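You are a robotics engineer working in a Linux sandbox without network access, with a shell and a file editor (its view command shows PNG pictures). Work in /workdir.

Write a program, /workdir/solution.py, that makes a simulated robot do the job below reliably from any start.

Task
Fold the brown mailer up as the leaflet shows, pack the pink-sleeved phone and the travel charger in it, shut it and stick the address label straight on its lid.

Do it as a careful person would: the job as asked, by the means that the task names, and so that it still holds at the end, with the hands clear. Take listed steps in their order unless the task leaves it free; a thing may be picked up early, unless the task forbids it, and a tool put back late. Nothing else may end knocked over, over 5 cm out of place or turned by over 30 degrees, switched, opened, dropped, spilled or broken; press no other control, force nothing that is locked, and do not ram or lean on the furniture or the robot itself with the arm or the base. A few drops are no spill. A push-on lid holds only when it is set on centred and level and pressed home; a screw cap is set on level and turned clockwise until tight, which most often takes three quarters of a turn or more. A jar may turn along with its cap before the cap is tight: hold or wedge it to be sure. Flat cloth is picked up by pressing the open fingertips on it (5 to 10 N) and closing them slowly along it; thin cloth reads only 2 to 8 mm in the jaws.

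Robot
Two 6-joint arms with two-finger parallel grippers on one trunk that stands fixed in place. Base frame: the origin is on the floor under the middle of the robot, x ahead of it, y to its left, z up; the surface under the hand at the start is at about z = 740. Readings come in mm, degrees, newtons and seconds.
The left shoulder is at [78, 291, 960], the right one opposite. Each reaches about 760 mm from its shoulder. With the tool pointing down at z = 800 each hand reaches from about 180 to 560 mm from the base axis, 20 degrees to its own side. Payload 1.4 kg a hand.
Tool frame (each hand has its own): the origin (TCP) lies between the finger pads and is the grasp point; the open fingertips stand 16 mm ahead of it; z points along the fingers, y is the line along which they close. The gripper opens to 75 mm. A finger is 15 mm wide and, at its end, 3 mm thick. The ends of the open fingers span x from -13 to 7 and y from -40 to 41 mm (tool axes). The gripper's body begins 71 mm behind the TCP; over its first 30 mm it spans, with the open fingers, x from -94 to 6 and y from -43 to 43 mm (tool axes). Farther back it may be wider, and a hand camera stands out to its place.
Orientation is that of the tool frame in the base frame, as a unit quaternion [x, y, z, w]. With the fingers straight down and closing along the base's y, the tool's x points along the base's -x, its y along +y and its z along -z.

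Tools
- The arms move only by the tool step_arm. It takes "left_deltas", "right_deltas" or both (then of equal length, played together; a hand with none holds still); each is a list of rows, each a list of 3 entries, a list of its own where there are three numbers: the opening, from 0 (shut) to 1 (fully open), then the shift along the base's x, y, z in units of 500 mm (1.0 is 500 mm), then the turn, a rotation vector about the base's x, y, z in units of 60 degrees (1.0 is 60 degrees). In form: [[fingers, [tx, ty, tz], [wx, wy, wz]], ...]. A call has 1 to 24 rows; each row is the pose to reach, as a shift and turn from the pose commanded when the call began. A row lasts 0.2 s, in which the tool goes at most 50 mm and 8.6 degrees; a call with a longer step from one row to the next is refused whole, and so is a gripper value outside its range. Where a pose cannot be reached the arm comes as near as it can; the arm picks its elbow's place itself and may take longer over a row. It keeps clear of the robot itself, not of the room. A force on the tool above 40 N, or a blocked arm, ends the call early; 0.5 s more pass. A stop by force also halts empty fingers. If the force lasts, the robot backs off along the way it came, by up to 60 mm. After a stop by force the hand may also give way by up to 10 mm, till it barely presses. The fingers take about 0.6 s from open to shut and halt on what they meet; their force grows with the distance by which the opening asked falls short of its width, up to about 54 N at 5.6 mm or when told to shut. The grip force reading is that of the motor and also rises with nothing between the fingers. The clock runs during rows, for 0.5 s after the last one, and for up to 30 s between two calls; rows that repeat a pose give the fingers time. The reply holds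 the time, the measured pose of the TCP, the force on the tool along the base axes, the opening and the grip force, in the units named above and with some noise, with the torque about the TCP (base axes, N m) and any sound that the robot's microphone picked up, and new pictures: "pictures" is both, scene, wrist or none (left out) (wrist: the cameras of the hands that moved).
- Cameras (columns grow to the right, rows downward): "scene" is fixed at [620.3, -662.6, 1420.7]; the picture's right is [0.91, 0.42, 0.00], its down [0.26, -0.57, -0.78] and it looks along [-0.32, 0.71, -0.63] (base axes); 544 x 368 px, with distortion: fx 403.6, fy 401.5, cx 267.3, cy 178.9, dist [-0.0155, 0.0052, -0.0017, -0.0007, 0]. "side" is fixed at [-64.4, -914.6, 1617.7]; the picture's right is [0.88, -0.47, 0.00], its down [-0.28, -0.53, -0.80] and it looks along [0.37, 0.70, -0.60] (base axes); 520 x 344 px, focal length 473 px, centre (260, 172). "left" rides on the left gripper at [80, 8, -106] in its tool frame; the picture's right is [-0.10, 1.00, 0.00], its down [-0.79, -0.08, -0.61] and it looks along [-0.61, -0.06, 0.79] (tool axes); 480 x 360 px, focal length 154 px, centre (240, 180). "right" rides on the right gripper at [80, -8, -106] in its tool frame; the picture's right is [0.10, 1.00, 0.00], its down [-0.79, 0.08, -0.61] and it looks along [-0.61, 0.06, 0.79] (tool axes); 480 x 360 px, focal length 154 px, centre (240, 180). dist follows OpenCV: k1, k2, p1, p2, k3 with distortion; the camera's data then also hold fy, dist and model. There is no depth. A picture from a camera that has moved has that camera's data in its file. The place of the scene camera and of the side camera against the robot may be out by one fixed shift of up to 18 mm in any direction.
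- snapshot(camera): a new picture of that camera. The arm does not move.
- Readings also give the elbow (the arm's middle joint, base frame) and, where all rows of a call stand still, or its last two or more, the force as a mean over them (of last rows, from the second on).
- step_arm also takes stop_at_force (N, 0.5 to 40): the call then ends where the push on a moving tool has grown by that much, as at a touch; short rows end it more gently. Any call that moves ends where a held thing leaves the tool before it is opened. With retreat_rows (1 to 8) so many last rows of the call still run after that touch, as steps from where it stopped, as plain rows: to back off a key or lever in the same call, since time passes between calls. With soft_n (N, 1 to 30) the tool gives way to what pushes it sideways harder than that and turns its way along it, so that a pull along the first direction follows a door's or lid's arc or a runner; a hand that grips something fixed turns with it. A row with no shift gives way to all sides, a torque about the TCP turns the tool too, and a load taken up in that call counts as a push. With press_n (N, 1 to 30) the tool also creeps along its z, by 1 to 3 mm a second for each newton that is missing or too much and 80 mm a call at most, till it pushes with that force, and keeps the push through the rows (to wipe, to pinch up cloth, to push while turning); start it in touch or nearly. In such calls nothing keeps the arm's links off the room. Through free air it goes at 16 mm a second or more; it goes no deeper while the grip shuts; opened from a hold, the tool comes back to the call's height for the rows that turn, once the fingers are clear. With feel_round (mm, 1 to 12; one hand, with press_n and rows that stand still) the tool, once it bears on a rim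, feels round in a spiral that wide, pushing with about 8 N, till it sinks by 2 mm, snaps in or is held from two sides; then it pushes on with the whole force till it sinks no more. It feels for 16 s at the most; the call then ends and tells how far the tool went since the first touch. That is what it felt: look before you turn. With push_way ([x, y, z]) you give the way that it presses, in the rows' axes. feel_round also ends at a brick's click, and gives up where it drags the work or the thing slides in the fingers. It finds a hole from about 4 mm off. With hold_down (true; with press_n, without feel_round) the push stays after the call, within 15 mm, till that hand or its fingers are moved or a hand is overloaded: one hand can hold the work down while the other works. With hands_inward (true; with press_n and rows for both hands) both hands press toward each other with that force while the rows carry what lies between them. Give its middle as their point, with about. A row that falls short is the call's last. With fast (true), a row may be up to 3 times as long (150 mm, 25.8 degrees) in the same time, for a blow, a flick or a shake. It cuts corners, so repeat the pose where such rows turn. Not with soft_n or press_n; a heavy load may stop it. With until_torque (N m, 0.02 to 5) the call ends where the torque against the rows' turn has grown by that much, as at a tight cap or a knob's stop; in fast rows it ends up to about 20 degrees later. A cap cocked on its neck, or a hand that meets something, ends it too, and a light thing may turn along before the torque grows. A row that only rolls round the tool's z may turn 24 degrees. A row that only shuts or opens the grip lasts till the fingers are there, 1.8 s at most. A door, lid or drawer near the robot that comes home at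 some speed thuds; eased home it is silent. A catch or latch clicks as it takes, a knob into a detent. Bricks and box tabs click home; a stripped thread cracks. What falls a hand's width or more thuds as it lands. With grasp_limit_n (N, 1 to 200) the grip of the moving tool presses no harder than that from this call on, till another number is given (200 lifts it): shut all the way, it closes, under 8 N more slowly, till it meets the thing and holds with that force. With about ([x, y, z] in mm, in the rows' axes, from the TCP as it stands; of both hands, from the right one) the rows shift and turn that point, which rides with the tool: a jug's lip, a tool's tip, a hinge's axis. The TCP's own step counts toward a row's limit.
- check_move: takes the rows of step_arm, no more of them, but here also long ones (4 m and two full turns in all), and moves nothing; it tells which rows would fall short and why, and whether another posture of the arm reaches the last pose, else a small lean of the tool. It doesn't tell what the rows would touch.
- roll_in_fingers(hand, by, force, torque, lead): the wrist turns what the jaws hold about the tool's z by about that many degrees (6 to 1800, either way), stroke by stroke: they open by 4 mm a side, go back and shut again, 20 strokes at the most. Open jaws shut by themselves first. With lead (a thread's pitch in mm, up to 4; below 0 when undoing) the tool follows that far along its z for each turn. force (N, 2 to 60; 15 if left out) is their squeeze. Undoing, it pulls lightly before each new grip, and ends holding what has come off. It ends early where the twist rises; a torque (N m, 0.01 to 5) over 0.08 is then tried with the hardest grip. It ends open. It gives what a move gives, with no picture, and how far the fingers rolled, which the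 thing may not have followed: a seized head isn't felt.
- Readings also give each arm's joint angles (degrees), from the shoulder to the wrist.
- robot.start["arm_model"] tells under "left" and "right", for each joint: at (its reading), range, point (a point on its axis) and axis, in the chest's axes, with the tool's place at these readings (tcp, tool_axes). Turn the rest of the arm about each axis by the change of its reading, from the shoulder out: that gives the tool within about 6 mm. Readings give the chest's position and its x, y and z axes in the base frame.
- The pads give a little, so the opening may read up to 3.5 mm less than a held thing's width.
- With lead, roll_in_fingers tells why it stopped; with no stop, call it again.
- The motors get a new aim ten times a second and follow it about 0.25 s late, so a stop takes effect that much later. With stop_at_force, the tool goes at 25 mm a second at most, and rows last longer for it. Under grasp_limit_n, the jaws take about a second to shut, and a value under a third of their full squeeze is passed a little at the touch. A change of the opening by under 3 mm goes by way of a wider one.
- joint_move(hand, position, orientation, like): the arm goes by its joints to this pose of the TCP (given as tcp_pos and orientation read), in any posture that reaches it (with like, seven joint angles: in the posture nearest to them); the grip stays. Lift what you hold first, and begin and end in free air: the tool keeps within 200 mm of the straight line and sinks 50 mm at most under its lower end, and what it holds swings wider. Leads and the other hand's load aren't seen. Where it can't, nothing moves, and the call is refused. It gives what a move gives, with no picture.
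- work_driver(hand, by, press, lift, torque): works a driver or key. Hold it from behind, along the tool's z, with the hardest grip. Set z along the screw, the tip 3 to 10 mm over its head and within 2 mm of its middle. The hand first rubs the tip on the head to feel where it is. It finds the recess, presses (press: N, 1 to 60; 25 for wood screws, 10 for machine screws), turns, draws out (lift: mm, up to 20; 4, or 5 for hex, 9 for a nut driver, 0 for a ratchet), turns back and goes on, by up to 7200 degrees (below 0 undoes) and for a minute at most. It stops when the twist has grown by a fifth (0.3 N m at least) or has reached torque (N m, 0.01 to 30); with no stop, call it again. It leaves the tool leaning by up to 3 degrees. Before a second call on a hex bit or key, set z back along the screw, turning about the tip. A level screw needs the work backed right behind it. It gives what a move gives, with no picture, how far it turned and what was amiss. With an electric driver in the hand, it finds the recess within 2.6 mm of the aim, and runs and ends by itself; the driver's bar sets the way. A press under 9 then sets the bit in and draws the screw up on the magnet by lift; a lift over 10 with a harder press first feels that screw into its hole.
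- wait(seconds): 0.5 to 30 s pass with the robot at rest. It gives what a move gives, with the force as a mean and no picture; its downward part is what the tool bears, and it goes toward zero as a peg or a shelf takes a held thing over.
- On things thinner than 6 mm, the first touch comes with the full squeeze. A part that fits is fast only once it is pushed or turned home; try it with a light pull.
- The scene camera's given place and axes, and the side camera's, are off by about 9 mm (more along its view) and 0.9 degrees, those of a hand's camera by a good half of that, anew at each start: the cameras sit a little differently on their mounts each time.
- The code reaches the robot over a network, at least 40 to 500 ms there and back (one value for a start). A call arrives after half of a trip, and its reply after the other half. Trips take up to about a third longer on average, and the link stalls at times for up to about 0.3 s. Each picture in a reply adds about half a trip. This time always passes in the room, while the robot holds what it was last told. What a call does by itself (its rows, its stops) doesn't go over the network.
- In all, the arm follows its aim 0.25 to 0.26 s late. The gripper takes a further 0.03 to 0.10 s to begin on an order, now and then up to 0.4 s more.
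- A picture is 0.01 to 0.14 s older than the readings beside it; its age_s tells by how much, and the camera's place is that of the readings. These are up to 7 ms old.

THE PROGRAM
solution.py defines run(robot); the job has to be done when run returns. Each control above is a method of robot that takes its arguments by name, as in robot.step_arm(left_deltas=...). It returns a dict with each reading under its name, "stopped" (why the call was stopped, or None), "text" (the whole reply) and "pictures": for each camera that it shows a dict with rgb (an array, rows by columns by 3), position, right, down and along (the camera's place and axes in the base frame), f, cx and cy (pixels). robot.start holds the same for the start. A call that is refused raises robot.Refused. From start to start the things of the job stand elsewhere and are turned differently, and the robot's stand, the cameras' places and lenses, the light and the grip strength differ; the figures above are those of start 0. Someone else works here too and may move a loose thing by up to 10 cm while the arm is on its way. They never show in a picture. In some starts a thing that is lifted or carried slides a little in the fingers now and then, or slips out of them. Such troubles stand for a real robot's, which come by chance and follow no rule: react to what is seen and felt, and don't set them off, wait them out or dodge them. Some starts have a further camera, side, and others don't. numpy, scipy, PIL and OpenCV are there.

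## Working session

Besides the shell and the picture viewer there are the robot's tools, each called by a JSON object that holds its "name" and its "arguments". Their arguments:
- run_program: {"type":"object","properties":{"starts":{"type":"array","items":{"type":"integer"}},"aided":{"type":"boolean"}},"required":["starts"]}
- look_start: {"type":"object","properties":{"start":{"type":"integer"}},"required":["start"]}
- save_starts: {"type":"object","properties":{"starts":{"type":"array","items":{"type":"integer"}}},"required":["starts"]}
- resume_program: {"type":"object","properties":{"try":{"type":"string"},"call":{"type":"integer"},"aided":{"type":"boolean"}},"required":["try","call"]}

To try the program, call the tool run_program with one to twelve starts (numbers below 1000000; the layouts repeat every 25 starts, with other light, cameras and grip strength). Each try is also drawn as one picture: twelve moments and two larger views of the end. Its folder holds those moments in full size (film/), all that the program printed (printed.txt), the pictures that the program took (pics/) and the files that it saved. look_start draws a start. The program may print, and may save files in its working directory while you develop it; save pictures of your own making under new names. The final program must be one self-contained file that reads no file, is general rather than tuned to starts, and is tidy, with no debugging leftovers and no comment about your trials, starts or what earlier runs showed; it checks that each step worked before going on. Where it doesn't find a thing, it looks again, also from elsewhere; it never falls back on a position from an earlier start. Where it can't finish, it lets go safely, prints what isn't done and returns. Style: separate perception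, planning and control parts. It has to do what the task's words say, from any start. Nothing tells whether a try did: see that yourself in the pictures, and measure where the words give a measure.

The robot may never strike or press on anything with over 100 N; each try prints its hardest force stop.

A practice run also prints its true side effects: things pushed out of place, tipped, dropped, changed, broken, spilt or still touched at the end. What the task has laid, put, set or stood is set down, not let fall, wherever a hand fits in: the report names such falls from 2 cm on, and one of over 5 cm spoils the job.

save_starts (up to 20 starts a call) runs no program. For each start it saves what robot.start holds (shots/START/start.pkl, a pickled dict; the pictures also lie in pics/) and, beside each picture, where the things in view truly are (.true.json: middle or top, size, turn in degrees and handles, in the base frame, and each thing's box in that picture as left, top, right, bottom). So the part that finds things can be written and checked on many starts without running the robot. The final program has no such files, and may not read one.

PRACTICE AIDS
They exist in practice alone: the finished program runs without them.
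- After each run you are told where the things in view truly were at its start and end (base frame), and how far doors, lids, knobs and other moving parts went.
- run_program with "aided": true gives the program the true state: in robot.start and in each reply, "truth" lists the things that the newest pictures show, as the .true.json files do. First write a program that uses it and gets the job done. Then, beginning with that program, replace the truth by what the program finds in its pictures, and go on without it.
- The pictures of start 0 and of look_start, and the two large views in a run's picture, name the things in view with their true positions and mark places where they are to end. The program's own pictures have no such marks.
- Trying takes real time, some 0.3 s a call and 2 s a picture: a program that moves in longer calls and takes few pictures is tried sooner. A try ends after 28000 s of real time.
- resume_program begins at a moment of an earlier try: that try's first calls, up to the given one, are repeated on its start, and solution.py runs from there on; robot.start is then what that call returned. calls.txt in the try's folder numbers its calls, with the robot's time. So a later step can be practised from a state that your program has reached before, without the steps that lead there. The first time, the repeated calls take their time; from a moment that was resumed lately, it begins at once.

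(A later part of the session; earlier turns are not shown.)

```bash
cd /workdir && cat src/40_plan.py src/45_route.py
```

```text
# ============================================================================ planning

UPRIGHT = np.array([[0, -1, 0, 0], [-1, 0, 0, 0], [0, 0, -1, 0], [0, 0, 0, 1.0]])
FINGER = 4.0                # half the thickness of the shut fingertips
FACING_ROBOT = -90.0        # the mailer's yaw with its front wall toward the robot
CARRY_HEIGHT = 95.0         # of the fingertips, to take a thing over the walls
SHOULDERS = np.array([(78, 291), (78, -291)])


def stance(side, u, v, z, heading=0.0, pitch=0.0, roll=0.0, finger=0.0):
    """Fingertip pose in the mailer's frame, given as for its right side and mirrored for the left.

    Upright, the fingers point down and close along u, with the camera toward the front. Roll leans
    the hand outward, pitch leans it to the front, heading turns it so that it looks inward.
    The point given lies `finger` mm from the middle toward the outer finger.
    """
    return (shift(side * u, v, z) @ rz(side * heading) @ rx(pitch) @ ry(side * roll)
            @ shift(-side * finger, 0, 0) @ UPRIGHT)


def label_stance(v, z, gap, lean, heading, pitch):
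    """Fingertip pose that leans toward -v and has the tip of its lower finger at (v, z)."""
    return shift(0, v, z) @ rx(lean) @ shift(0, gap / 2, 0) @ stance(1, 0, 0, 0, heading, pitch)


LABEL_TURNS = [(25, 90, 0), (20, 90, 0), (25, -90, 0), (16, 90, 0), (25, -90, -15), (16, -90, -15)]


def turns_of(pose):
    """Heading, pitch and roll (see stance) of a hand turned this way from upright."""
    return Rotation.from_matrix(pose[:3, :3]).as_euler("ZXY", degrees=True)


LOOKOUTS = [(340, 210, 14), (420, 320, 14), (300, 340, 0), (470, 170, 20)]      # x, distance to the side, pitch
CALIBRATION_STANCES = [        # u, v, z, heading, pitch, roll
    (170, 20, 90, 10, -5, 45), (90, 70, 60, -10, -10, 40), (30, -10, 80, 0, 20, 5), (70, -60, 60, 55, 15, 10),
    (120, -20, 70, 85, -15, -10), (100, -90, 70, 35, 20, 35), (130, -40, 120, -15, 10, 0),
]


def work_line(feeder):
    """The y at which the mailer is folded: in the middle, but with room for a hand between it and the feeder."""
    return max(-10.0, apply(feeder, rectangle(*FEEDER_SIZE[:2]))[:, 1].max() + 300)


class Swing:
    """A spot on a panel's outer face (right side of the mailer) as one crease is folded."""

    def __init__(self, panel, x, y, crease, folds=None):
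        self.panel, self.spot, self.crease, self.folds = panel, shift(x, y, -CARD / 2), crease, folds or {}

    def frame(self, angle):
        """The spot's frame: y points away from the panel's crease, z the way that it folds."""
        return Mailer((0, 0, 0), {**self.folds, self.crease: angle}).frames(np.eye(4))[self.panel] @ self.spot

    def point(self, angle, out=0.0, behind=0.0):
        return apply(self.frame(angle), (0, out, -behind))

    def behind(self, angle, turns, depth, clear=0.0):
        """Where the shut fingertips are when they reach `depth` past this spot of an edge and bear on the panel."""
        frame, axis = self.frame(angle), -stance(1, 0, 0, 0, *turns)[:3, 2]
        normal = frame[:3, 2]
        axis = unit(axis - min(0, axis @ normal) * normal)
        return frame[:3, 3] - depth * axis - (FINGER + clear) * unit(normal - (normal @ axis) * axis)

    def force(self, angle, inward, onward):
        return self.frame(angle)[:3, :3] @ (0, -inward, onward)


def rest_angle(fold):
    """Where a crease springs back to after it was folded this far."""
    return max(0.0, 0.56 * (fold - 8))


def sweep(start, end, step=10.0):
    return np.linspace(start, end, int(np.ceil(abs(end - start) / step)) + 1)


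SIDE_CREASES = ("outer", "top", "inner")


def side_folds(total):
    """The three creases of a side wall once its inner panel has turned by `total` in all."""
    return np.clip(total - np.array([0, 90, 180]), 0, 90)


def inner_spot(x, y, folds):
    """A spot on the right inner wall, with the side's three creases folded this far."""
    return Swing(("inner", 1), x, y, ("outer", 1), {(name, 1): fold for name, fold in zip(SIDE_CREASES, folds)})


def span_to_wall(tip, outer, roll):
    """The opening at which the outer finger meets the right outer wall while the inner one has its tip here."""
    face = np.outer(np.linspace(0, WALL, 30), (cosd(outer), sind(outer))) + (HALF_U + 2, CARD / 2) - tip[::2]
    across, along = (face @ [[cosd(roll), sind(roll)], [-sind(roll), cosd(roll)]]).T
    return across[along >= min(0, along[-1])].max()


TUCK_SPOT = 36.0            # how far from its crease the fingertip bears on the tuck flap
LID_MOMENT, TUCK_MOMENT = 200.0, 185.0      # N mm at which these creases give way


def tuck_force(lid, tuck, lid_share, tuck_share):
    """Force along and onto the tuck flap that bends the lid's crease and its own by these shares of their strength."""
    onto = tuck_share * TUCK_MOMENT / TUCK_SPOT
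    along = (lid_share * LID_MOMENT - onto * (TUCK_SPOT + LID * cosd(tuck))) / (LID * sind(tuck))
    return np.array([0, np.clip(along, -0.6 * onto, 0.6 * onto), onto])


BLANK_MIDDLE = np.array([0.0, 53.0, 0.0])       # the flat blank turns in the least room about this point
SEATS = np.array([(152, -63, 1, -1), (152, 63, 1, 1), (105, 119, 1, 0.35), (87.5, 224, 0.8, 0.6), (0, -109, 0, -1)])
SEAT_PAIRS = [(0, 1), (0, 2), (0, 3), (1, 4), (2, 4), (3, 4)]


def seat_pose(side, place, seat, out=0.0):
    """Pose of the shut fingertips on the table in a corner of the blank, or this far out of it."""
    x, y, _ = apply(on_table(*place), (*(seat[:2] + out * unit(seat[2:])), 0))
    return on_table(x, y, FACING_ROBOT) @ stance(side, 0, 0, 0, -48, 8)


class Slide:
    """A way for the flat blank, in small stages, past all that must stay put and within both hands' reach.

    The hands lead the blank in a cage: one fingertip in each of two opposite corners of its outline.
    """

    CAGES = [(SEATS[a] * (s, 1, s, 1), SEATS[b] * (-s, 1, -s, 1))[::order]
             for a, b in SEAT_PAIRS for s in (-1, 1) for order in (-1, 1)]

    def __init__(self, table, start, goal):
        self.danger = ramp(table.room, 30, 0) ** 2
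        self.within = [(np.linalg.norm(GRID - shoulder, axis=-1) < 494) & (GRID[..., 0] > max(table.edge + 15, 295))
                       for shoulder in SHOULDERS]
        short = wrap(goal[2] - start[2])
        angles = [short] + [short - np.copysign(360, short)] * int(abs(short) > 130)
        self.places = min((self._way(start, goal, angle) for angle in angles), key=lambda way: way[0])[1]

    def _fits(self, cage, yaw):
        """Where the blank's middle may lie for the hands to reach this cage."""
        tips = [apply(rz(yaw), (*seat[:2], 0) - BLANK_MIDDLE)[:2] for seat in cage]
        left, right = (np.roll(area, -np.round(tip / CELL).astype(int), (0, 1)) for area, tip in zip(self.within, tips))
        return left & right & (tips[0][1] - tips[1][1] > 170)

    def _way(self, start, goal, angle):
        first, last = (cells(apply(on_table(*place), BLANK_MIDDLE)) for place in (start, goal))
        aside = np.sum(((GRID - GRID[tuple(last)] + (12, 0)) / (70, 200)) ** 2, axis=-1)
        steps = np.array([(i, j) for i in range(-5, 6) for j in range(-5, 6)])
        yaws = start[2] + np.linspace(0, angle, int(max(abs(angle) / 10, np.abs(first - last).max() / 4)) + 2)
        costs = [np.full(aside.shape, 1e6)]
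        costs[0][tuple(first)] = 0
        for before, yaw in zip(yaws, yaws[1:]):
            held = np.any([self._fits(cage, before) & self._fits(cage, yaw) for cage in self.CAGES], axis=0)
            risk = cv2.filter2D(self.danger, -1, stencil([o - BLANK_MIDDLE for o in FLAT_BLANK], yaw))
            costs.append(cv2.erode(costs[-1], np.ones((11, 11))) + 1 + aside + 3000 * risk
                         + 10 * cv2.blur(1.0 - held, (7, 7)))
        way = [last]
        for cost in costs[-2::-1]:
            way.append(min(way[-1] + steps, key=lambda cell: cost[tuple(cell)] + 0.004 * np.sum((cell - way[-1]) ** 2)))
        places = [(*(GRID[tuple(cell)] - apply(rz(yaw), BLANK_MIDDLE)[:2]), yaw) for cell, yaw in zip(way[::-1], yaws)]
        return costs[-1][tuple(last)], np.array([start] + places[1:-1] + [(*goal[:2], yaws[-1])])

    def swept(self, margin):
        """The cells that the blank or a fingertip comes near."""
        tips = [seat_pose(1, place, seat * (side, 1, side, 1), 6) for place in self.places for seat in SEATS for side in (-1, 1)]
        return (footprint([outline for place in self.places for outline in Mailer(place).outlines()], margin)
                | footprint([apply(tip, rectangle(4, 4)) for tip in tips], margin + 24))

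    def first_stroke(self):
        """The cage in which the blank gets farthest, and the places that it passes."""
        def stages(cage):
            fits = [self._fits(cage, p[2])[tuple(cells(apply(on_table(*p), BLANK_MIDDLE)))] for p in self.places]
            return (fits + [False]).index(False)

        cage = max(self.CAGES, key=stages)
        return cage, self.places[:stages(cage)]


def stations(table, feeder):
    """The mailer's place for each part of the work: where the hands reach it and have room."""
    line = work_line(feeder)
    x = next((x for x in (400, 392, 385) if table.room[paint(Mailer((x, line, -80)).outlines()) > 0].min() > 12), 378)
    y = max(min(line, 45), line - 53)
    return {"front": (max(x, table.edge + 78), line, -80), "back": (min(x, 388), line, -100),
            "ears": (400 - max(0, y - 50) / 15, y, -90 + np.clip((y - 45) / 8, 0, 9)), "sides": (400, line, -90),
            "packing": (400, 20, -65), "lid": (400, 20, -90)}


def grasps(kind, leans=((5, 0),)):
    """Fingertip poses, in a thing's own frame, that take it across its width from either end."""
    return [rz(end) @ stance(-1, 0, 0, kind.size[2] - 11, 90, pitch, roll) for pitch, roll in leans for end in (0, 180)]


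LEANS = sorted(((pitch, roll) for pitch in (5, 20, 35, 50) for roll in (0, -12, 12, -24, 24)), key=lambda l: l[0] + 3 * abs(l[1]))


def parking_places(table, taken, thing):
    """Places clear of the `taken` cells where the left hand can leave a thing, the handiest first."""
    free = ((table.room > 16) & (GRID[..., 0] > table.edge + 12) & ~taken).astype(np.float32)
    span = np.linalg.norm(GRID - SHOULDERS[0], axis=-1)
    cost = np.abs(span - 350) + 0.3 * np.abs(GRID[..., 1] - thing.place[1]) + 2 * np.maximum(90 - table.room, 0)
    places = []
    for yaw in range(-180, 0, 15):
        crowded = 1 - cv2.filter2D(free, -1, stencil([rectangle(thing.kind.size[0] + 8, 84)], yaw))
        total = cost + 5000 * crowded + 1e4 * (GRID[..., 1] < 100)
        places.append((total.min() + abs(yaw + 135) / 3, (*GRID[np.unravel_index(total.argmin(), total.shape)], yaw)))
    return [place for _, place in sorted(places)]


def footprint(polygons, margin):
    return cv2.distanceTransform((paint(polygons) == 0).astype(np.uint8), cv2.DIST_L2, 5) * CELL <= margin


FINGER_BALLS = np.array([(-2, 5, 5), (-8, 20, 10), (-10, 40, 13), (-32, 43, 13),       # x, height above the tip, radius
                         (-8, 66, 16), (-34, 66, 16), (-60, 66, 16), (-86, 68, 16)], float)
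WRIST_BALLS = np.array([(x, y, -102, 25) for x in (-80, -48, -16) for y in (-22, 22)]
                       + [(-48.5, 0, -140, 34), (-48.5, 0, -184, 34), (40, 0, -135, 12), (83, 0, -135, 18)])
MARGIN = 18.0


def balls(arm, q, gap):
    """Centres and radii of balls that cover the gripper, its camera, the wrist and the forearm."""
    read, joints, _ = arm.chain(q)
    tip = arm.tip(q)
    joints = apply(tip @ inv(read @ TIP), joints)
    x, height, radius = FINGER_BALLS.T
    local = np.vstack([np.c_[x, s * (gap / 2 + 0.6 * radius), -height, radius] for s in (-1, 1)] + [WRIST_BALLS])
    hub = apply(tip, (-48.5, 0, -184))
    links = [hub + d * unit(joints[4] - hub) for d in (45, 72)] + list(np.linspace(joints[3], joints[2], 6)[:4])
    return np.vstack([apply(tip, local[:, :3]), links]), np.r_[local[:, 3], [34] * len(links)]


class Slab:
    """An obstacle: a convex outline in the x-y plane of a frame, with a thickness."""

    def __init__(self, frame, outline, thickness):
        self.into, self.half = inv(frame), thickness / 2
        self.corners = cv2.convexHull(np.array(outline, np.float32)[:, :2].copy())[:, 0].astype(float)
        self.edges = np.roll(self.corners, -1, axis=0) - self.corners

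    def distance(self, points):
        local = apply(self.into, points)
        rays = local[:, None, :2] - self.corners
        share = np.clip(np.sum(rays * self.edges, -1) / np.sum(self.edges ** 2, -1), 0, 1)
        across = np.linalg.norm(rays - share[..., None] * self.edges, axis=-1).min(1)
        inside = (self.edges[:, 0] * rays[..., 1] >= self.edges[:, 1] * rays[..., 0]).all(1)
        above = np.abs(local[:, 2]) - self.half
        return np.where(inside, np.maximum(above, -across), np.hypot(across, np.maximum(above, 0)))


def block(pose, length, width, height):
    """A box that stands on the plane of this pose."""
    return Slab(pose @ shift(0, 0, height / 2), rectangle(length, width), height)


ROBOT_STAND = block(shift(0, 0, 0), 2 * STAND_FRONT, 1000, 850)


class Router:
    """Finds one hand a way through free air, as straight pieces in the space of its joints."""

    DETOURS = [(0, 0, 0), (0, 0, 45), (0, -45, 20), (60, 0, 20), (50, -60, 40), (0, -100, 40), (110, -70, 30), (60, -140, 50)]

    def __init__(self, hand, other, slabs, gap, axes):
        self.offsets = np.array(self.DETOURS) @ axes.T
        self.hand, self.arm, self.slabs, self.gap = hand, hand.arm, slabs + [ROBOT_STAND], gap
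        self.other = balls(other.arm, other.q, other.gap)

    def clearance(self, q):
        centres, radii = balls(self.arm, q, self.gap)
        gaps = [slab.distance(centres) for slab in self.slabs] + [centres[:, 2] - TABLE_Z - 20]
        gaps.append((np.linalg.norm(centres[:, None] - self.other[0], axis=-1) - self.other[1]).min(1) - 10)
        return float(np.min(np.array(gaps) - radii))

    def samples(self, a, b):
        way = difference(self.arm.tip(b), self.arm.tip(a))
        return np.linspace(a, b, int(max(np.linalg.norm(way[:3]) / 18, np.abs(b - a).max() / 5)) + 2)

    def detours(self, q):
        """Joint angles that put the hand a little above, before or beside where it is at q."""
        found = [self.arm.solve(shift(*offset) @ self.arm.tip(q), q) for offset in self.offsets]
        return [q for q, miss in found if miss < 15]

    def route(self, goal):
        """Poses that lead to the goal, keeping MARGIN clear or no less than at either end."""
        start = self.hand.plan
        end, miss = self.arm.reach(goal, start)
        if miss > 3:
            raise Trouble(f"the {self.hand.name} hand cannot reach {np.round(goal[:3, 3])}")
        ends = [(q, self.clearance(q)) for q in (start, end)]
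        known = {}

        def lack(a, b):
            key = (a.tobytes(), b.tobytes())
            if key not in known:
                known[key] = max(min([MARGIN] + [room - 2 + 0.8 * np.abs(q - at).max() for at, room in ends])
                                 - self.clearance(q) for q in self.samples(a, b))
            return known[key]

        ways = [(start, a, b, end) for a in self.detours(start) for b in self.detours(end)]
        ways.sort(key=lambda way: np.linalg.norm(np.diff(way, axis=0)[:, :5], axis=1).sum())
        best, least = ways[0], np.inf
        for way in ways:
            worst = max(lack(*way[:2]), lack(*way[2:]))
            worst = max(worst, lack(*way[1:3])) if worst < least else worst
            if worst < least:
                best, least = way, worst
            if least <= 0:
                break
        self.lack = least #dev
        poses = []
        for a, b in zip(best, best[1:]):
            if np.abs(b - a).max() > 0.5:
                poses += [self.arm.tip(q) for q in self.samples(a, b)[::-2][::-1] if np.abs(q - a).max() > 0.1]
        return poses[:-1] + [goal]
```

```bash
cd /workdir && sed -n 1,330p src/55_moves.py
```

```text
# ============================================================================ the moves

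class Moves(Bench):
    """The single moves by which the hands work on the things."""

    def hold(self, side, u, v, force, turns, z=CARD):
        """Press the mailer down with the shut fingers."""
        self.travel(side, self.at(side, u, v, max(90, z + 30), *turns, gap=0), self.at(side, u, v, z + 7, *turns, step=BRISK),
                    self.at(side, u, v, z, *turns, step=SLOW, push=(0, 0, -force)))

    def lift_off(self, side, height=90.0):
        hand = self.rig[SIDE_HAND[side]]
        here = hand.pose
        self.rig.move({hand.name: [Stop(here, None, BRISK), Stop(shift(0, 0, height) @ here, None, BRISK)]})

    def shove(self, cage, places):
        """Lead the flat blank through these places between the shut fingertips of both hands."""
        seats = dict(zip(SIDE_HAND, cage))
        places = [places[0]] + [p for a, b in zip(places, places[1:])
                                for p in np.linspace(a, b, int(np.linalg.norm((b - a) * (1, 1, 3.2)) / 8) + 2)[1:]]

        def stop(side, place, out=0.0, rise=0.0, step=SLOW, push=(0, 0, 0)):
            return Stop(shift(0, 0, rise) @ seat_pose(side, place, seats[side], out), 0, step, push)

        def caging(side, place, before):
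            tip, last, other = (seat_pose(s, p, seats[s])[:3, 3] for s, p in ((side, place), (side, before), (-side, place)))
            way = unit(tip - last)
            return stop(side, place, step=30, push=1.5 * unit(other - tip) + (1.2 + 0.6 * max(0, way[0])) * way - (0, 0, 2))

        def both(stops):
            self.rig.move({name: stops(side) for side, name in SIDE_HAND.items()})

        for side in seats:
            self.travel(side, stop(side, places[0], 12, 60, FAST), stop(side, places[0], 12, 7, BRISK))
        self.rig.settle(*HANDS)
        both(lambda side: stop(side, places[0], 12, 0, 3, (0, 0, -2)))
        tell(self, 'down', *HANDS)
        both(lambda side: caging(side, places[0], places[0])._replace(step=3))
        tell(self, 'caged', *HANDS)
        both(lambda side: [caging(side, place, before) for before, place in zip(places, places[1:])])
        self.mailer.place = np.array([*places[-1][:2], wrap(places[-1][2])])
        tell(self, 'slid', *HANDS)
        for _ in range(2):
            lagging = [hand for hand in self.rig.hands.values() if np.linalg.norm(hand.place - hand.goal[:3, 3]) > 7]
            if lagging:
                self.rig.move({hand.name: Stop(hand.goal, 0, SLOW, hand.push + (hand.force - hand.push) * (0.4, 0.4, 0)) for hand in lagging})
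                tell(self, 'more', *HANDS)
        both(lambda side: [stop(side, places[-1], 6), stop(side, places[-1], 8, 50, BRISK)])

    def scoop(self, side, edge, angle, push, lift, turns, finger):
        """Lift a flat flap by pressing a finger's pad against its edge; it stays part of the way up."""
        hand = self.rig[SIDE_HAND[side]]

        def stop(fold, out, rise=0.0, **more):
            return self.at(side, *edge.point(fold, out, -rise), *turns(fold), gap=2 * abs(finger), finger=finger, **more)

        def bearing(fold, share, step):
            return stop(fold, -0.5, -0.5, step=step, push=edge.force(fold, push, lift * share))

        self.travel(side, stop(0, 7, 50), stop(0, 7, 6, step=BRISK))
        self.rig.settle(hand.name)
        self.rig.move({hand.name: stop(0, 7, -0.5, step=3, push=(0, 0, -3))})
        self.rig.move({hand.name: [stop(0, -0.5, -0.5, step=2.5, push=edge.force(0, 3, -2.5)),
                                   stop(0, -0.5, -0.5, step=4, push=edge.force(0, push, -2.5))]})
        tell(self, 'edge', hand.name)
        self.rig.move({hand.name: [bearing(a, min(1, a / 8), 4) for a in np.linspace(1, angle, 24)]})
        tell(self, 'lifted', hand.name)
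        if np.linalg.norm(hand.place - hand.goal[:3, 3]) > 14:
            self.lift_off(side, 30)
            return False
        rest = rest_angle(angle)
        self.rig.move({hand.name: [bearing(a, (a - rest) / (angle - rest), BRISK) for a in sweep(angle, rest)]
                       + [stop(rest, 0, step=BRISK), stop(rest, 15, step=BRISK)]})
        return True

    def crank(self, side, wall, angle):
        """Take a raised ear between the fingers and turn its wall up by it."""
        name, sense = SIDE_HAND[side], 1 if wall == "back" else -1
        ear, lean = (wall + "_ear", 1), 40
        x, first = (-20, -14) if wall == "back" else (30, 14)
        rim, grip = Swing(ear, x, 52, ear), Swing(ear, x, 38, wall, {ear: 90 - lean})
        axis, v = np.array([sind(lean), 0, cosd(lean)]), grip.point(0)[1]

        def stop(point, gap, fold=0, step=SLOW, push=(0, 0, 0)):
            turns = turns_of(rx(sense * fold) @ ry(lean) @ rx(first))
            return self.at(side, *point, *turns, gap=gap, finger=max(gap, CARD) / 2, step=step, push=push)

        self.rig.move({name: [stop((158, v, 30), 24, step=FAST), stop((155, v, 6), 24, step=BRISK), stop((139, v, 6), 24)]
                       + [stop(rim.point(a) - depth * axis, 24, push=rim.force(a, 0.5, lift))
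                          for a, depth, lift in ((22, 11, 0.5), (35, 12, 1.2), (48, 14, 1.2))]})
        tell(self, 'in', name)
        self.rig.move({name: [stop(grip.point(0), 0)] * 2})
        tell(self, 'pinch', name)
        self.rig.move({name: [stop(grip.point(a), 0, a, 8) for a in sweep(0, angle, 6)]})
        tell(self, 'crank', name)
        rest = rest_angle(angle)
        self.rig.move({name: [stop(grip.point(a), 0, a, BRISK) for a in sweep(angle, rest)]
                       + [stop(grip.point(rest), 24, rest, 3), stop(grip.point(rest, 25, 12), 24, rest, 10)]})

    def flatten(self, side, wall, fold):
        """Press back down the ear by which a wall was raised."""
        ear, sense = (wall + "_ear", 1), 1 if wall == "back" else -1
        spot = Swing(ear, -sense * 14, 42, ear, {wall: fold})

        def stop(fold, above, push=0.0, step=BRISK):
            return self.at(side, *spot.point(fold, 0, -CARD - above), 0, 10, 15, gap=0, step=step, push=(0, 0, -push))

        self.rig.move({SIDE_HAND[side]: [stop(30, 25, step=FAST), stop(26, 0), stop(12, 0, 1.5, SLOW), stop(-3, 0, 3, SLOW),
                                         stop(-3, 0, 3), stop(10, 10), stop(10, 50, step=FAST)]})

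    def push_round(self, side, contact, start, end, force, limit, inward=0.0):
        """Push a raised flap on round its crease with the shut fingers, then let it spring back.

        contact(angle) gives the edge that the fingers reach past, by how much, and the hand's turns.
        The force follows what the flap needs, up to the limit. Returns the angle reached.
        """
        hand = self.rig[SIDE_HAND[side]]

        def stop(fold, push=0.0, step=10):
            edge, depth, turns = contact(fold)
            frame, point = edge.frame(fold), edge.behind(fold, turns, depth)
            way, axis = frame[:3, 2], -stance(1, 0, 0, 0, *turns)[:3, 2]
            grip = -inward * max(0, way @ axis) * unit(axis - way * (way @ axis))
            return self.at(side, *point, *turns, gap=0, step=step, push=push * (way + grip))

        grid = np.arange(start - 10, 186.0)
        track = np.array([stop(a).pose[:3, 3] for a in grid])
        aim = reached = start
        for _ in range(20):
            last, aim = aim, min(end, max(aim, reached + (18 if reached < 100 else 12)))
            self.rig.move({hand.name: [stop(a, force * min(1, (a - start) / (8 + 0.8 * start)))
                                       for a in sweep(last, aim, 7)[1 if aim > last else 0:]]})
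            gaps = np.linalg.norm(track - hand.place, axis=1)
            reached = grid[gaps.argmin()]
            lag = (hand.goal[:3, 3] - hand.place) @ unit(stop(aim, 1).push)
            tell(self, 'round %.0f/%.0f ff %.1f lag %.0f' % (reached, aim, force, lag), hand.name)
            if gaps.min() > 22 or lag < -22:
                raise Trouble("the finger left its way round the crease")
            if reached >= end - 3 or (force >= limit and (aim - reached > 6 or aim == last)):
                break
            force = min(limit, force * (1 + np.clip((aim - reached) / 40, -0.2, 0.4 if reached > 130 else 0.2)))
        rest = rest_angle(reached)
        self.rig.move({hand.name: [stop(a, force * max(0, (a - rest) / (reached - rest)) ** 2, BRISK)
                                   for a in sweep(reached, rest - 8)]})
        return reached

    def tip_up(self, side, wall, angle, rest):
        """Start the flat front or back wall on its way by one of its ears."""
        ear = (wall + "_ear", 1)
        edge = Swing(ear, 24 if wall == "front" else -24, 52, ear)
        if self.mailer.folds[ear[0], side] < 12 and not any(
                self.scoop(side, edge, 36, 7, 1.3, lambda a: (0, 5, 8), 22) for _ in range(3)):
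            raise Trouble(f"the ear of the {wall} wall slips off the finger")
        self.crank(side, wall, angle)
        self.flatten(side, wall, rest)
        self.mailer.folds.update({wall: rest, (ear[0], side): 0})

    def raise_front(self, side):
        """Fold the front wall so far over that it springs back upright, while the other hand holds the base."""
        name, folds = SIDE_HAND[side], self.mailer.folds
        edge, turns = Swing("front", -48, WALL, "front"), (90, 35, -25)

        def behind(fold, depth, clear=0.0, step=8, push=0.0):
            return self.at(side, *edge.behind(fold, turns, depth, clear), *turns, gap=0, step=step, push=(0, push, 0))

        self.hold(-side, 70, 25, 25, (90, 35, -5))
        if folds["front"] < 9:
            self.tip_up(side, "front", 42, 15)
        self.travel(side, self.at(side, 48, -135, 60, *turns, gap=0))
        if folds["front"] < 22:
            u, v, z = edge.behind(13, turns, 10)
            self.rig.move({name: [self.at(side, u, v - 10, z, *turns, step=BRISK), behind(13, 10, 0, SLOW, 2)]})
            self.push_round(side, lambda a: (edge, 10, turns), 13, 52, 4.3, 5, 1.5)
            folds["front"] = 24
        start = folds["front"] - 2
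        self.rig.move({name: [behind(start, 10, 8), behind(start, 18, 6), behind(start, 18)]})
        self.push_round(side, lambda a: (edge, np.interp(a, (70, 110), (18, 8)), turns), start, 158, 5, 16, 1.0)
        folds.update({"front": 85, ("front_ear", -1): -20, ("front_ear", 1): -20})
        self.lift_off(side)
        self.park(side)
        self.lift_off(-side)

    def raise_back(self, side):
        """Fold the back wall, first by the edge of a wing and then by its own, till it springs back upright."""
        name, folds = SIDE_HAND[side], self.mailer.folds
        wing, wing_turns = Swing(("wing", 1), -78, 48, "back"), (0, 10, 55)
        wall, wall_turns = Swing("back", 78, 47, "back"), (0, -12, 55)
        holding = False
        if folds["back"] < 30:
            self.hold(-side, 50, 10, 25, (90, 35, 0))
            holding = True
        if folds["back"] < 12:
            self.tip_up(side, "back", 60, 24)
        if folds["back"] < 55:
            u, v, z = wing.behind(max(14, folds["back"] - 10), wing_turns, 14, 4)
            self.travel(side, self.at(side, 175, v - 30, z + 30, *wing_turns, gap=0),
                        self.at(side, 155, v, z, *wing_turns, step=BRISK), self.at(side, u, v, z, *wing_turns, step=10))
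        if holding:
            self.push_round(side, lambda a: (wing, 14, wing_turns), 14, 80, 2.2, 3)
            folds["back"] = 40
            self.lift_off(-side)
        self.hold(-side, 150, 20, 28, (0, 10, 25))
        if folds["back"] < 55:
            self.push_round(side, lambda a: (wing, 14, wing_turns), folds["back"] - 6, 130, 1.8, 3)
            self.rig.move({name: self.at(side, *wing.behind(55, wing_turns, -10), *wing_turns, step=BRISK)})
            folds["back"] = 66
        u, v, z = wall.behind(55, wall_turns, 0)
        self.travel(side, self.at(side, 140, v + 15, z + 25, *wall_turns, gap=0, step=BRISK), self.at(side, u, v, z, *wall_turns, step=10))
        self.push_round(side, lambda a: (wall, 0, wall_turns), 60, 156, 4.5, 16)
        self.rig.move({name: self.at(side, 150, 95, 90, *wall_turns, step=BRISK)})
        folds.update({"back": 85, ("back_ear", -1): -7, ("back_ear", 1): -7})
        self.park(side)
        self.lift_off(-side)

    def carry(self, side, place):
        """Take the raised front wall between the fingers and slide the mailer to a new place."""
        hand, grip = self.rig[SIDE_HAND[side]], Swing("front", -45, WALL - 12, "front")

        def stop(fold, gap, step):
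            return self.at(side, *grip.point(fold, 0, -CARD / 2), 90, 15, 0, gap=gap, step=step)

        fold = self.mailer.folds["front"]
        self.travel(side, raised(stop(fold, 30, FAST), 45), stop(fold, 30, BRISK))
        self.rig.move({hand.name: [stop(88, 0, SLOW)] * 2})
        tell(self, 'pinch', hand.name)
        start, stops = self.mailer.place.copy(), []
        for share in np.linspace(0, 1, 6)[1:]:
            self.mailer.place[:] = start + share * (np.array(place) - start)
            stops.append(stop(88, 0, 10))
        self.rig.move({hand.name: stops})
        tell(self, 'carried', hand.name)
        lag = (hand.goal[:3, 3] - hand.place) * (1, 1, 0)
        if np.linalg.norm(lag) > 4:
            self.rig.move({hand.name: Stop(shift(*lag) @ hand.goal, 0, SLOW)})
        self.let_go(side, 30, 50)

    def fold_ear(self, side, wall, angle=168):
        """Push an ear round with the shut fingers, so far that it springs back to a right angle."""
        ear, folds = (wall + "_ear", 1), {wall: 89}
        start = self.mailer.folds[ear[0], side]
        edge, depth = (Swing(ear, 46, 39, ear, folds), 20) if wall == "front" else (Swing(ear, -42, 42, ear, folds), 18)

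        def stop(fold, push=0.0, step=10, depth=depth, clear=0.0):
            turns = (90, np.interp(fold, (60, 120), (25, 33)), 0) if wall == "front" else (-30, 45, np.interp(fold, (60, 120), (48, 25)))
            return self.at(side, *edge.behind(fold, turns, depth, clear), *turns, gap=0, step=step,
                           push=edge.force(fold, 0, push))

        name = SIDE_HAND[side]
        self.clamp(-side, wall)
        self.travel(side, stop(start - 14, 0, FAST, -50, 3), stop(start - 14, 0, BRISK, clear=3))
        tell(self, 'behind', name)
        self.rig.move({name: [stop(a, 1.4) for a in sweep(start, angle)]})
        tell(self, 'ear', name)
        rest = rest_angle(angle)
        self.rig.move({name: [stop(a, 0, BRISK) for a in sweep(angle, rest - 10, 15)] + [raised(stop(rest - 10, 0, FAST), 45)]})
        self.mailer.folds[ear[0], side] = rest
        self.park(side)
        self.let_go(-side, 34 if wall == "front" else 60)

    def clamp(self, side, wall, force=8.0):
        """Hold the front wall, or the back wall with the lid above it, upright and press the mailer down."""
        name = SIDE_HAND[side]
        grip, lean, gap = ((Swing("front", -72, WALL - 11, wall), 38, 34) if wall == "front"
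                           else (Swing("tuck", 68, TUCK - 14, wall), 52, OPEN))

        def stop(fold, rise, gap, step, push=0.0):
            return raised(self.at(side, *grip.point(fold, 0, -CARD / 2), 90, lean, 0, gap=gap, step=step,
                                  push=(0, 0, -push)), rise)

        fold = self.mailer.folds[wall]
        self.travel(side, backed(stop(fold, 10, gap, FAST), 40), stop(fold, 0, gap, BRISK))
        self.rig.move({name: [stop(89, 0, 12, SLOW)] + [stop(89, 0, 0, SLOW)] * 2})
        self.rig.move({name: stop(89, 0, 0, SLOW, force)})
        tell(self, 'clamped', name)

    def let_go(self, side, gap=50, rise=0.0):
        hand = self.rig[SIDE_HAND[side]]
        here = Stop(hand.pose, None, BRISK)
        self.rig.move({hand.name: [here] + [here._replace(gap=gap)] * 3 + [raised(here, rise) if rise else backed(here, 40)]})

    def roll_side(self, side):
        """Raise a side flap and roll its inner panel over the ears, till the wall stands between the fingers."""
        name, pitch, roll, x = SIDE_HAND[side], 28, 30, 25
        folds = [self.mailer.folds[crease, side] for crease in SIDE_CREASES]
        edge, turns = Swing(("inner", 1), x, INNER + 2.5, ("outer", 1)), (0, pitch, roll)

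        def under(fold, push=0.0, step=10, depth=None, clear=0.0):
            gap, depth = np.interp(fold, (25, 80), (0, OPEN)), depth or np.interp(fold, (20, 80), (20, 24))
            return self.at(side, *edge.behind(fold, turns, depth, clear), *turns, gap=gap, finger=-gap / 2, step=step,
                           push=edge.force(fold, push * np.interp(fold, (20, 70), (0.8, 0)), push))

        def over(total, push, inward=0.0):
            spot = inner_spot(x, np.interp(total, (90, 120), (38, 45)), side_folds(total))
            return self.at(side, *spot.point(90, 0, 1), 0, np.interp(total, (90, 185), (pitch, 24)), roll, gap=OPEN,
                           finger=-OPEN / 2 - 1.5, step=8, push=spot.force(90, 0, push) - (inward, 0, 0))

        def astride(folds, inward=0.0, down=0.0, spare=0.0, step=6):
            total, tip = sum(folds), inner_spot(x, 45, folds).point(folds[0])
            lean = np.interp(total, (185, 225, 255), (roll, 0, -3))
            gap = min(OPEN, span_to_wall(tip, folds[0], lean) + spare + np.interp(total, (185, 225), (8, 0)))
            return self.at(side, *tip, 0, np.interp(total, (185, 215), (24, 18)), lean, gap=gap, finger=-gap / 2, step=step,
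                           push=(-inward, 0, -down))

        self.hold(-side, 48, -22, 25 if folds[0] < 35 else 15, (90, 24, -3))
        if folds[2] > 20:
            self.travel(side, backed(astride(folds, spare=14, step=FAST), 45), astride(folds, 0, 0.5, 14, BRISK))
            self.rig.move({name: [astride((outer, *folds[1:]), 1.4, 0.6) for outer in sweep(folds[0], 90)]})
            tell(self, 'again', name)
        else:
            rim = Swing(("inner", 1), 3, INNER, ("outer", 1))
            if folds[0] < 10 and not any(self.scoop(side, rim, 46, 4, 1.3, lambda a: (0, 12 + a / 4, 8), 22) for _ in range(3)):
                raise Trouble("the side flap slips off the finger")
            rest = rest_angle(40)
            self.travel(side, raised(under(rest - 3, 0, FAST, -5, 12), 5), under(rest - 3, 0, BRISK, clear=8), under(rest - 3))
            self.rig.move({name: [under(a, 1.3 * min(1, (a - rest) / 12)) for a in sweep(rest, 84, 8)]})
            tell(self, 'up', name)
            self.rig.move({name: [over(t, 1.5, 0.2) for t in (95, 110, 125)]})
            tell(self, 'over', name)
            self.rig.move({name: [over(t, 1.6, 0.4) for t in (140, 155, 170, 185)]})
            tell(self, 'level', name)
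        holder = self.rig[SIDE_HAND[-side]]
        self.rig.move({holder.name: Stop(holder.goal, None, BRISK, (0, 0, -5))})
        totals = [total for total in (195, 205, 215, 225, 235, 245, 252) if total > 90 + sum(folds[1:])]
        self.rig.move({name: [astride(side_folds(t), 0.5, np.interp(t, (195, 225, 252), (1.8, 1.2, 0))) for t in totals]})
        tell(self, 'near', name)

    def lock_side(self, side):
        """Squeeze the rolled side wall, then draw the fingers down it as they ease, which sets its tabs in their slots."""
```

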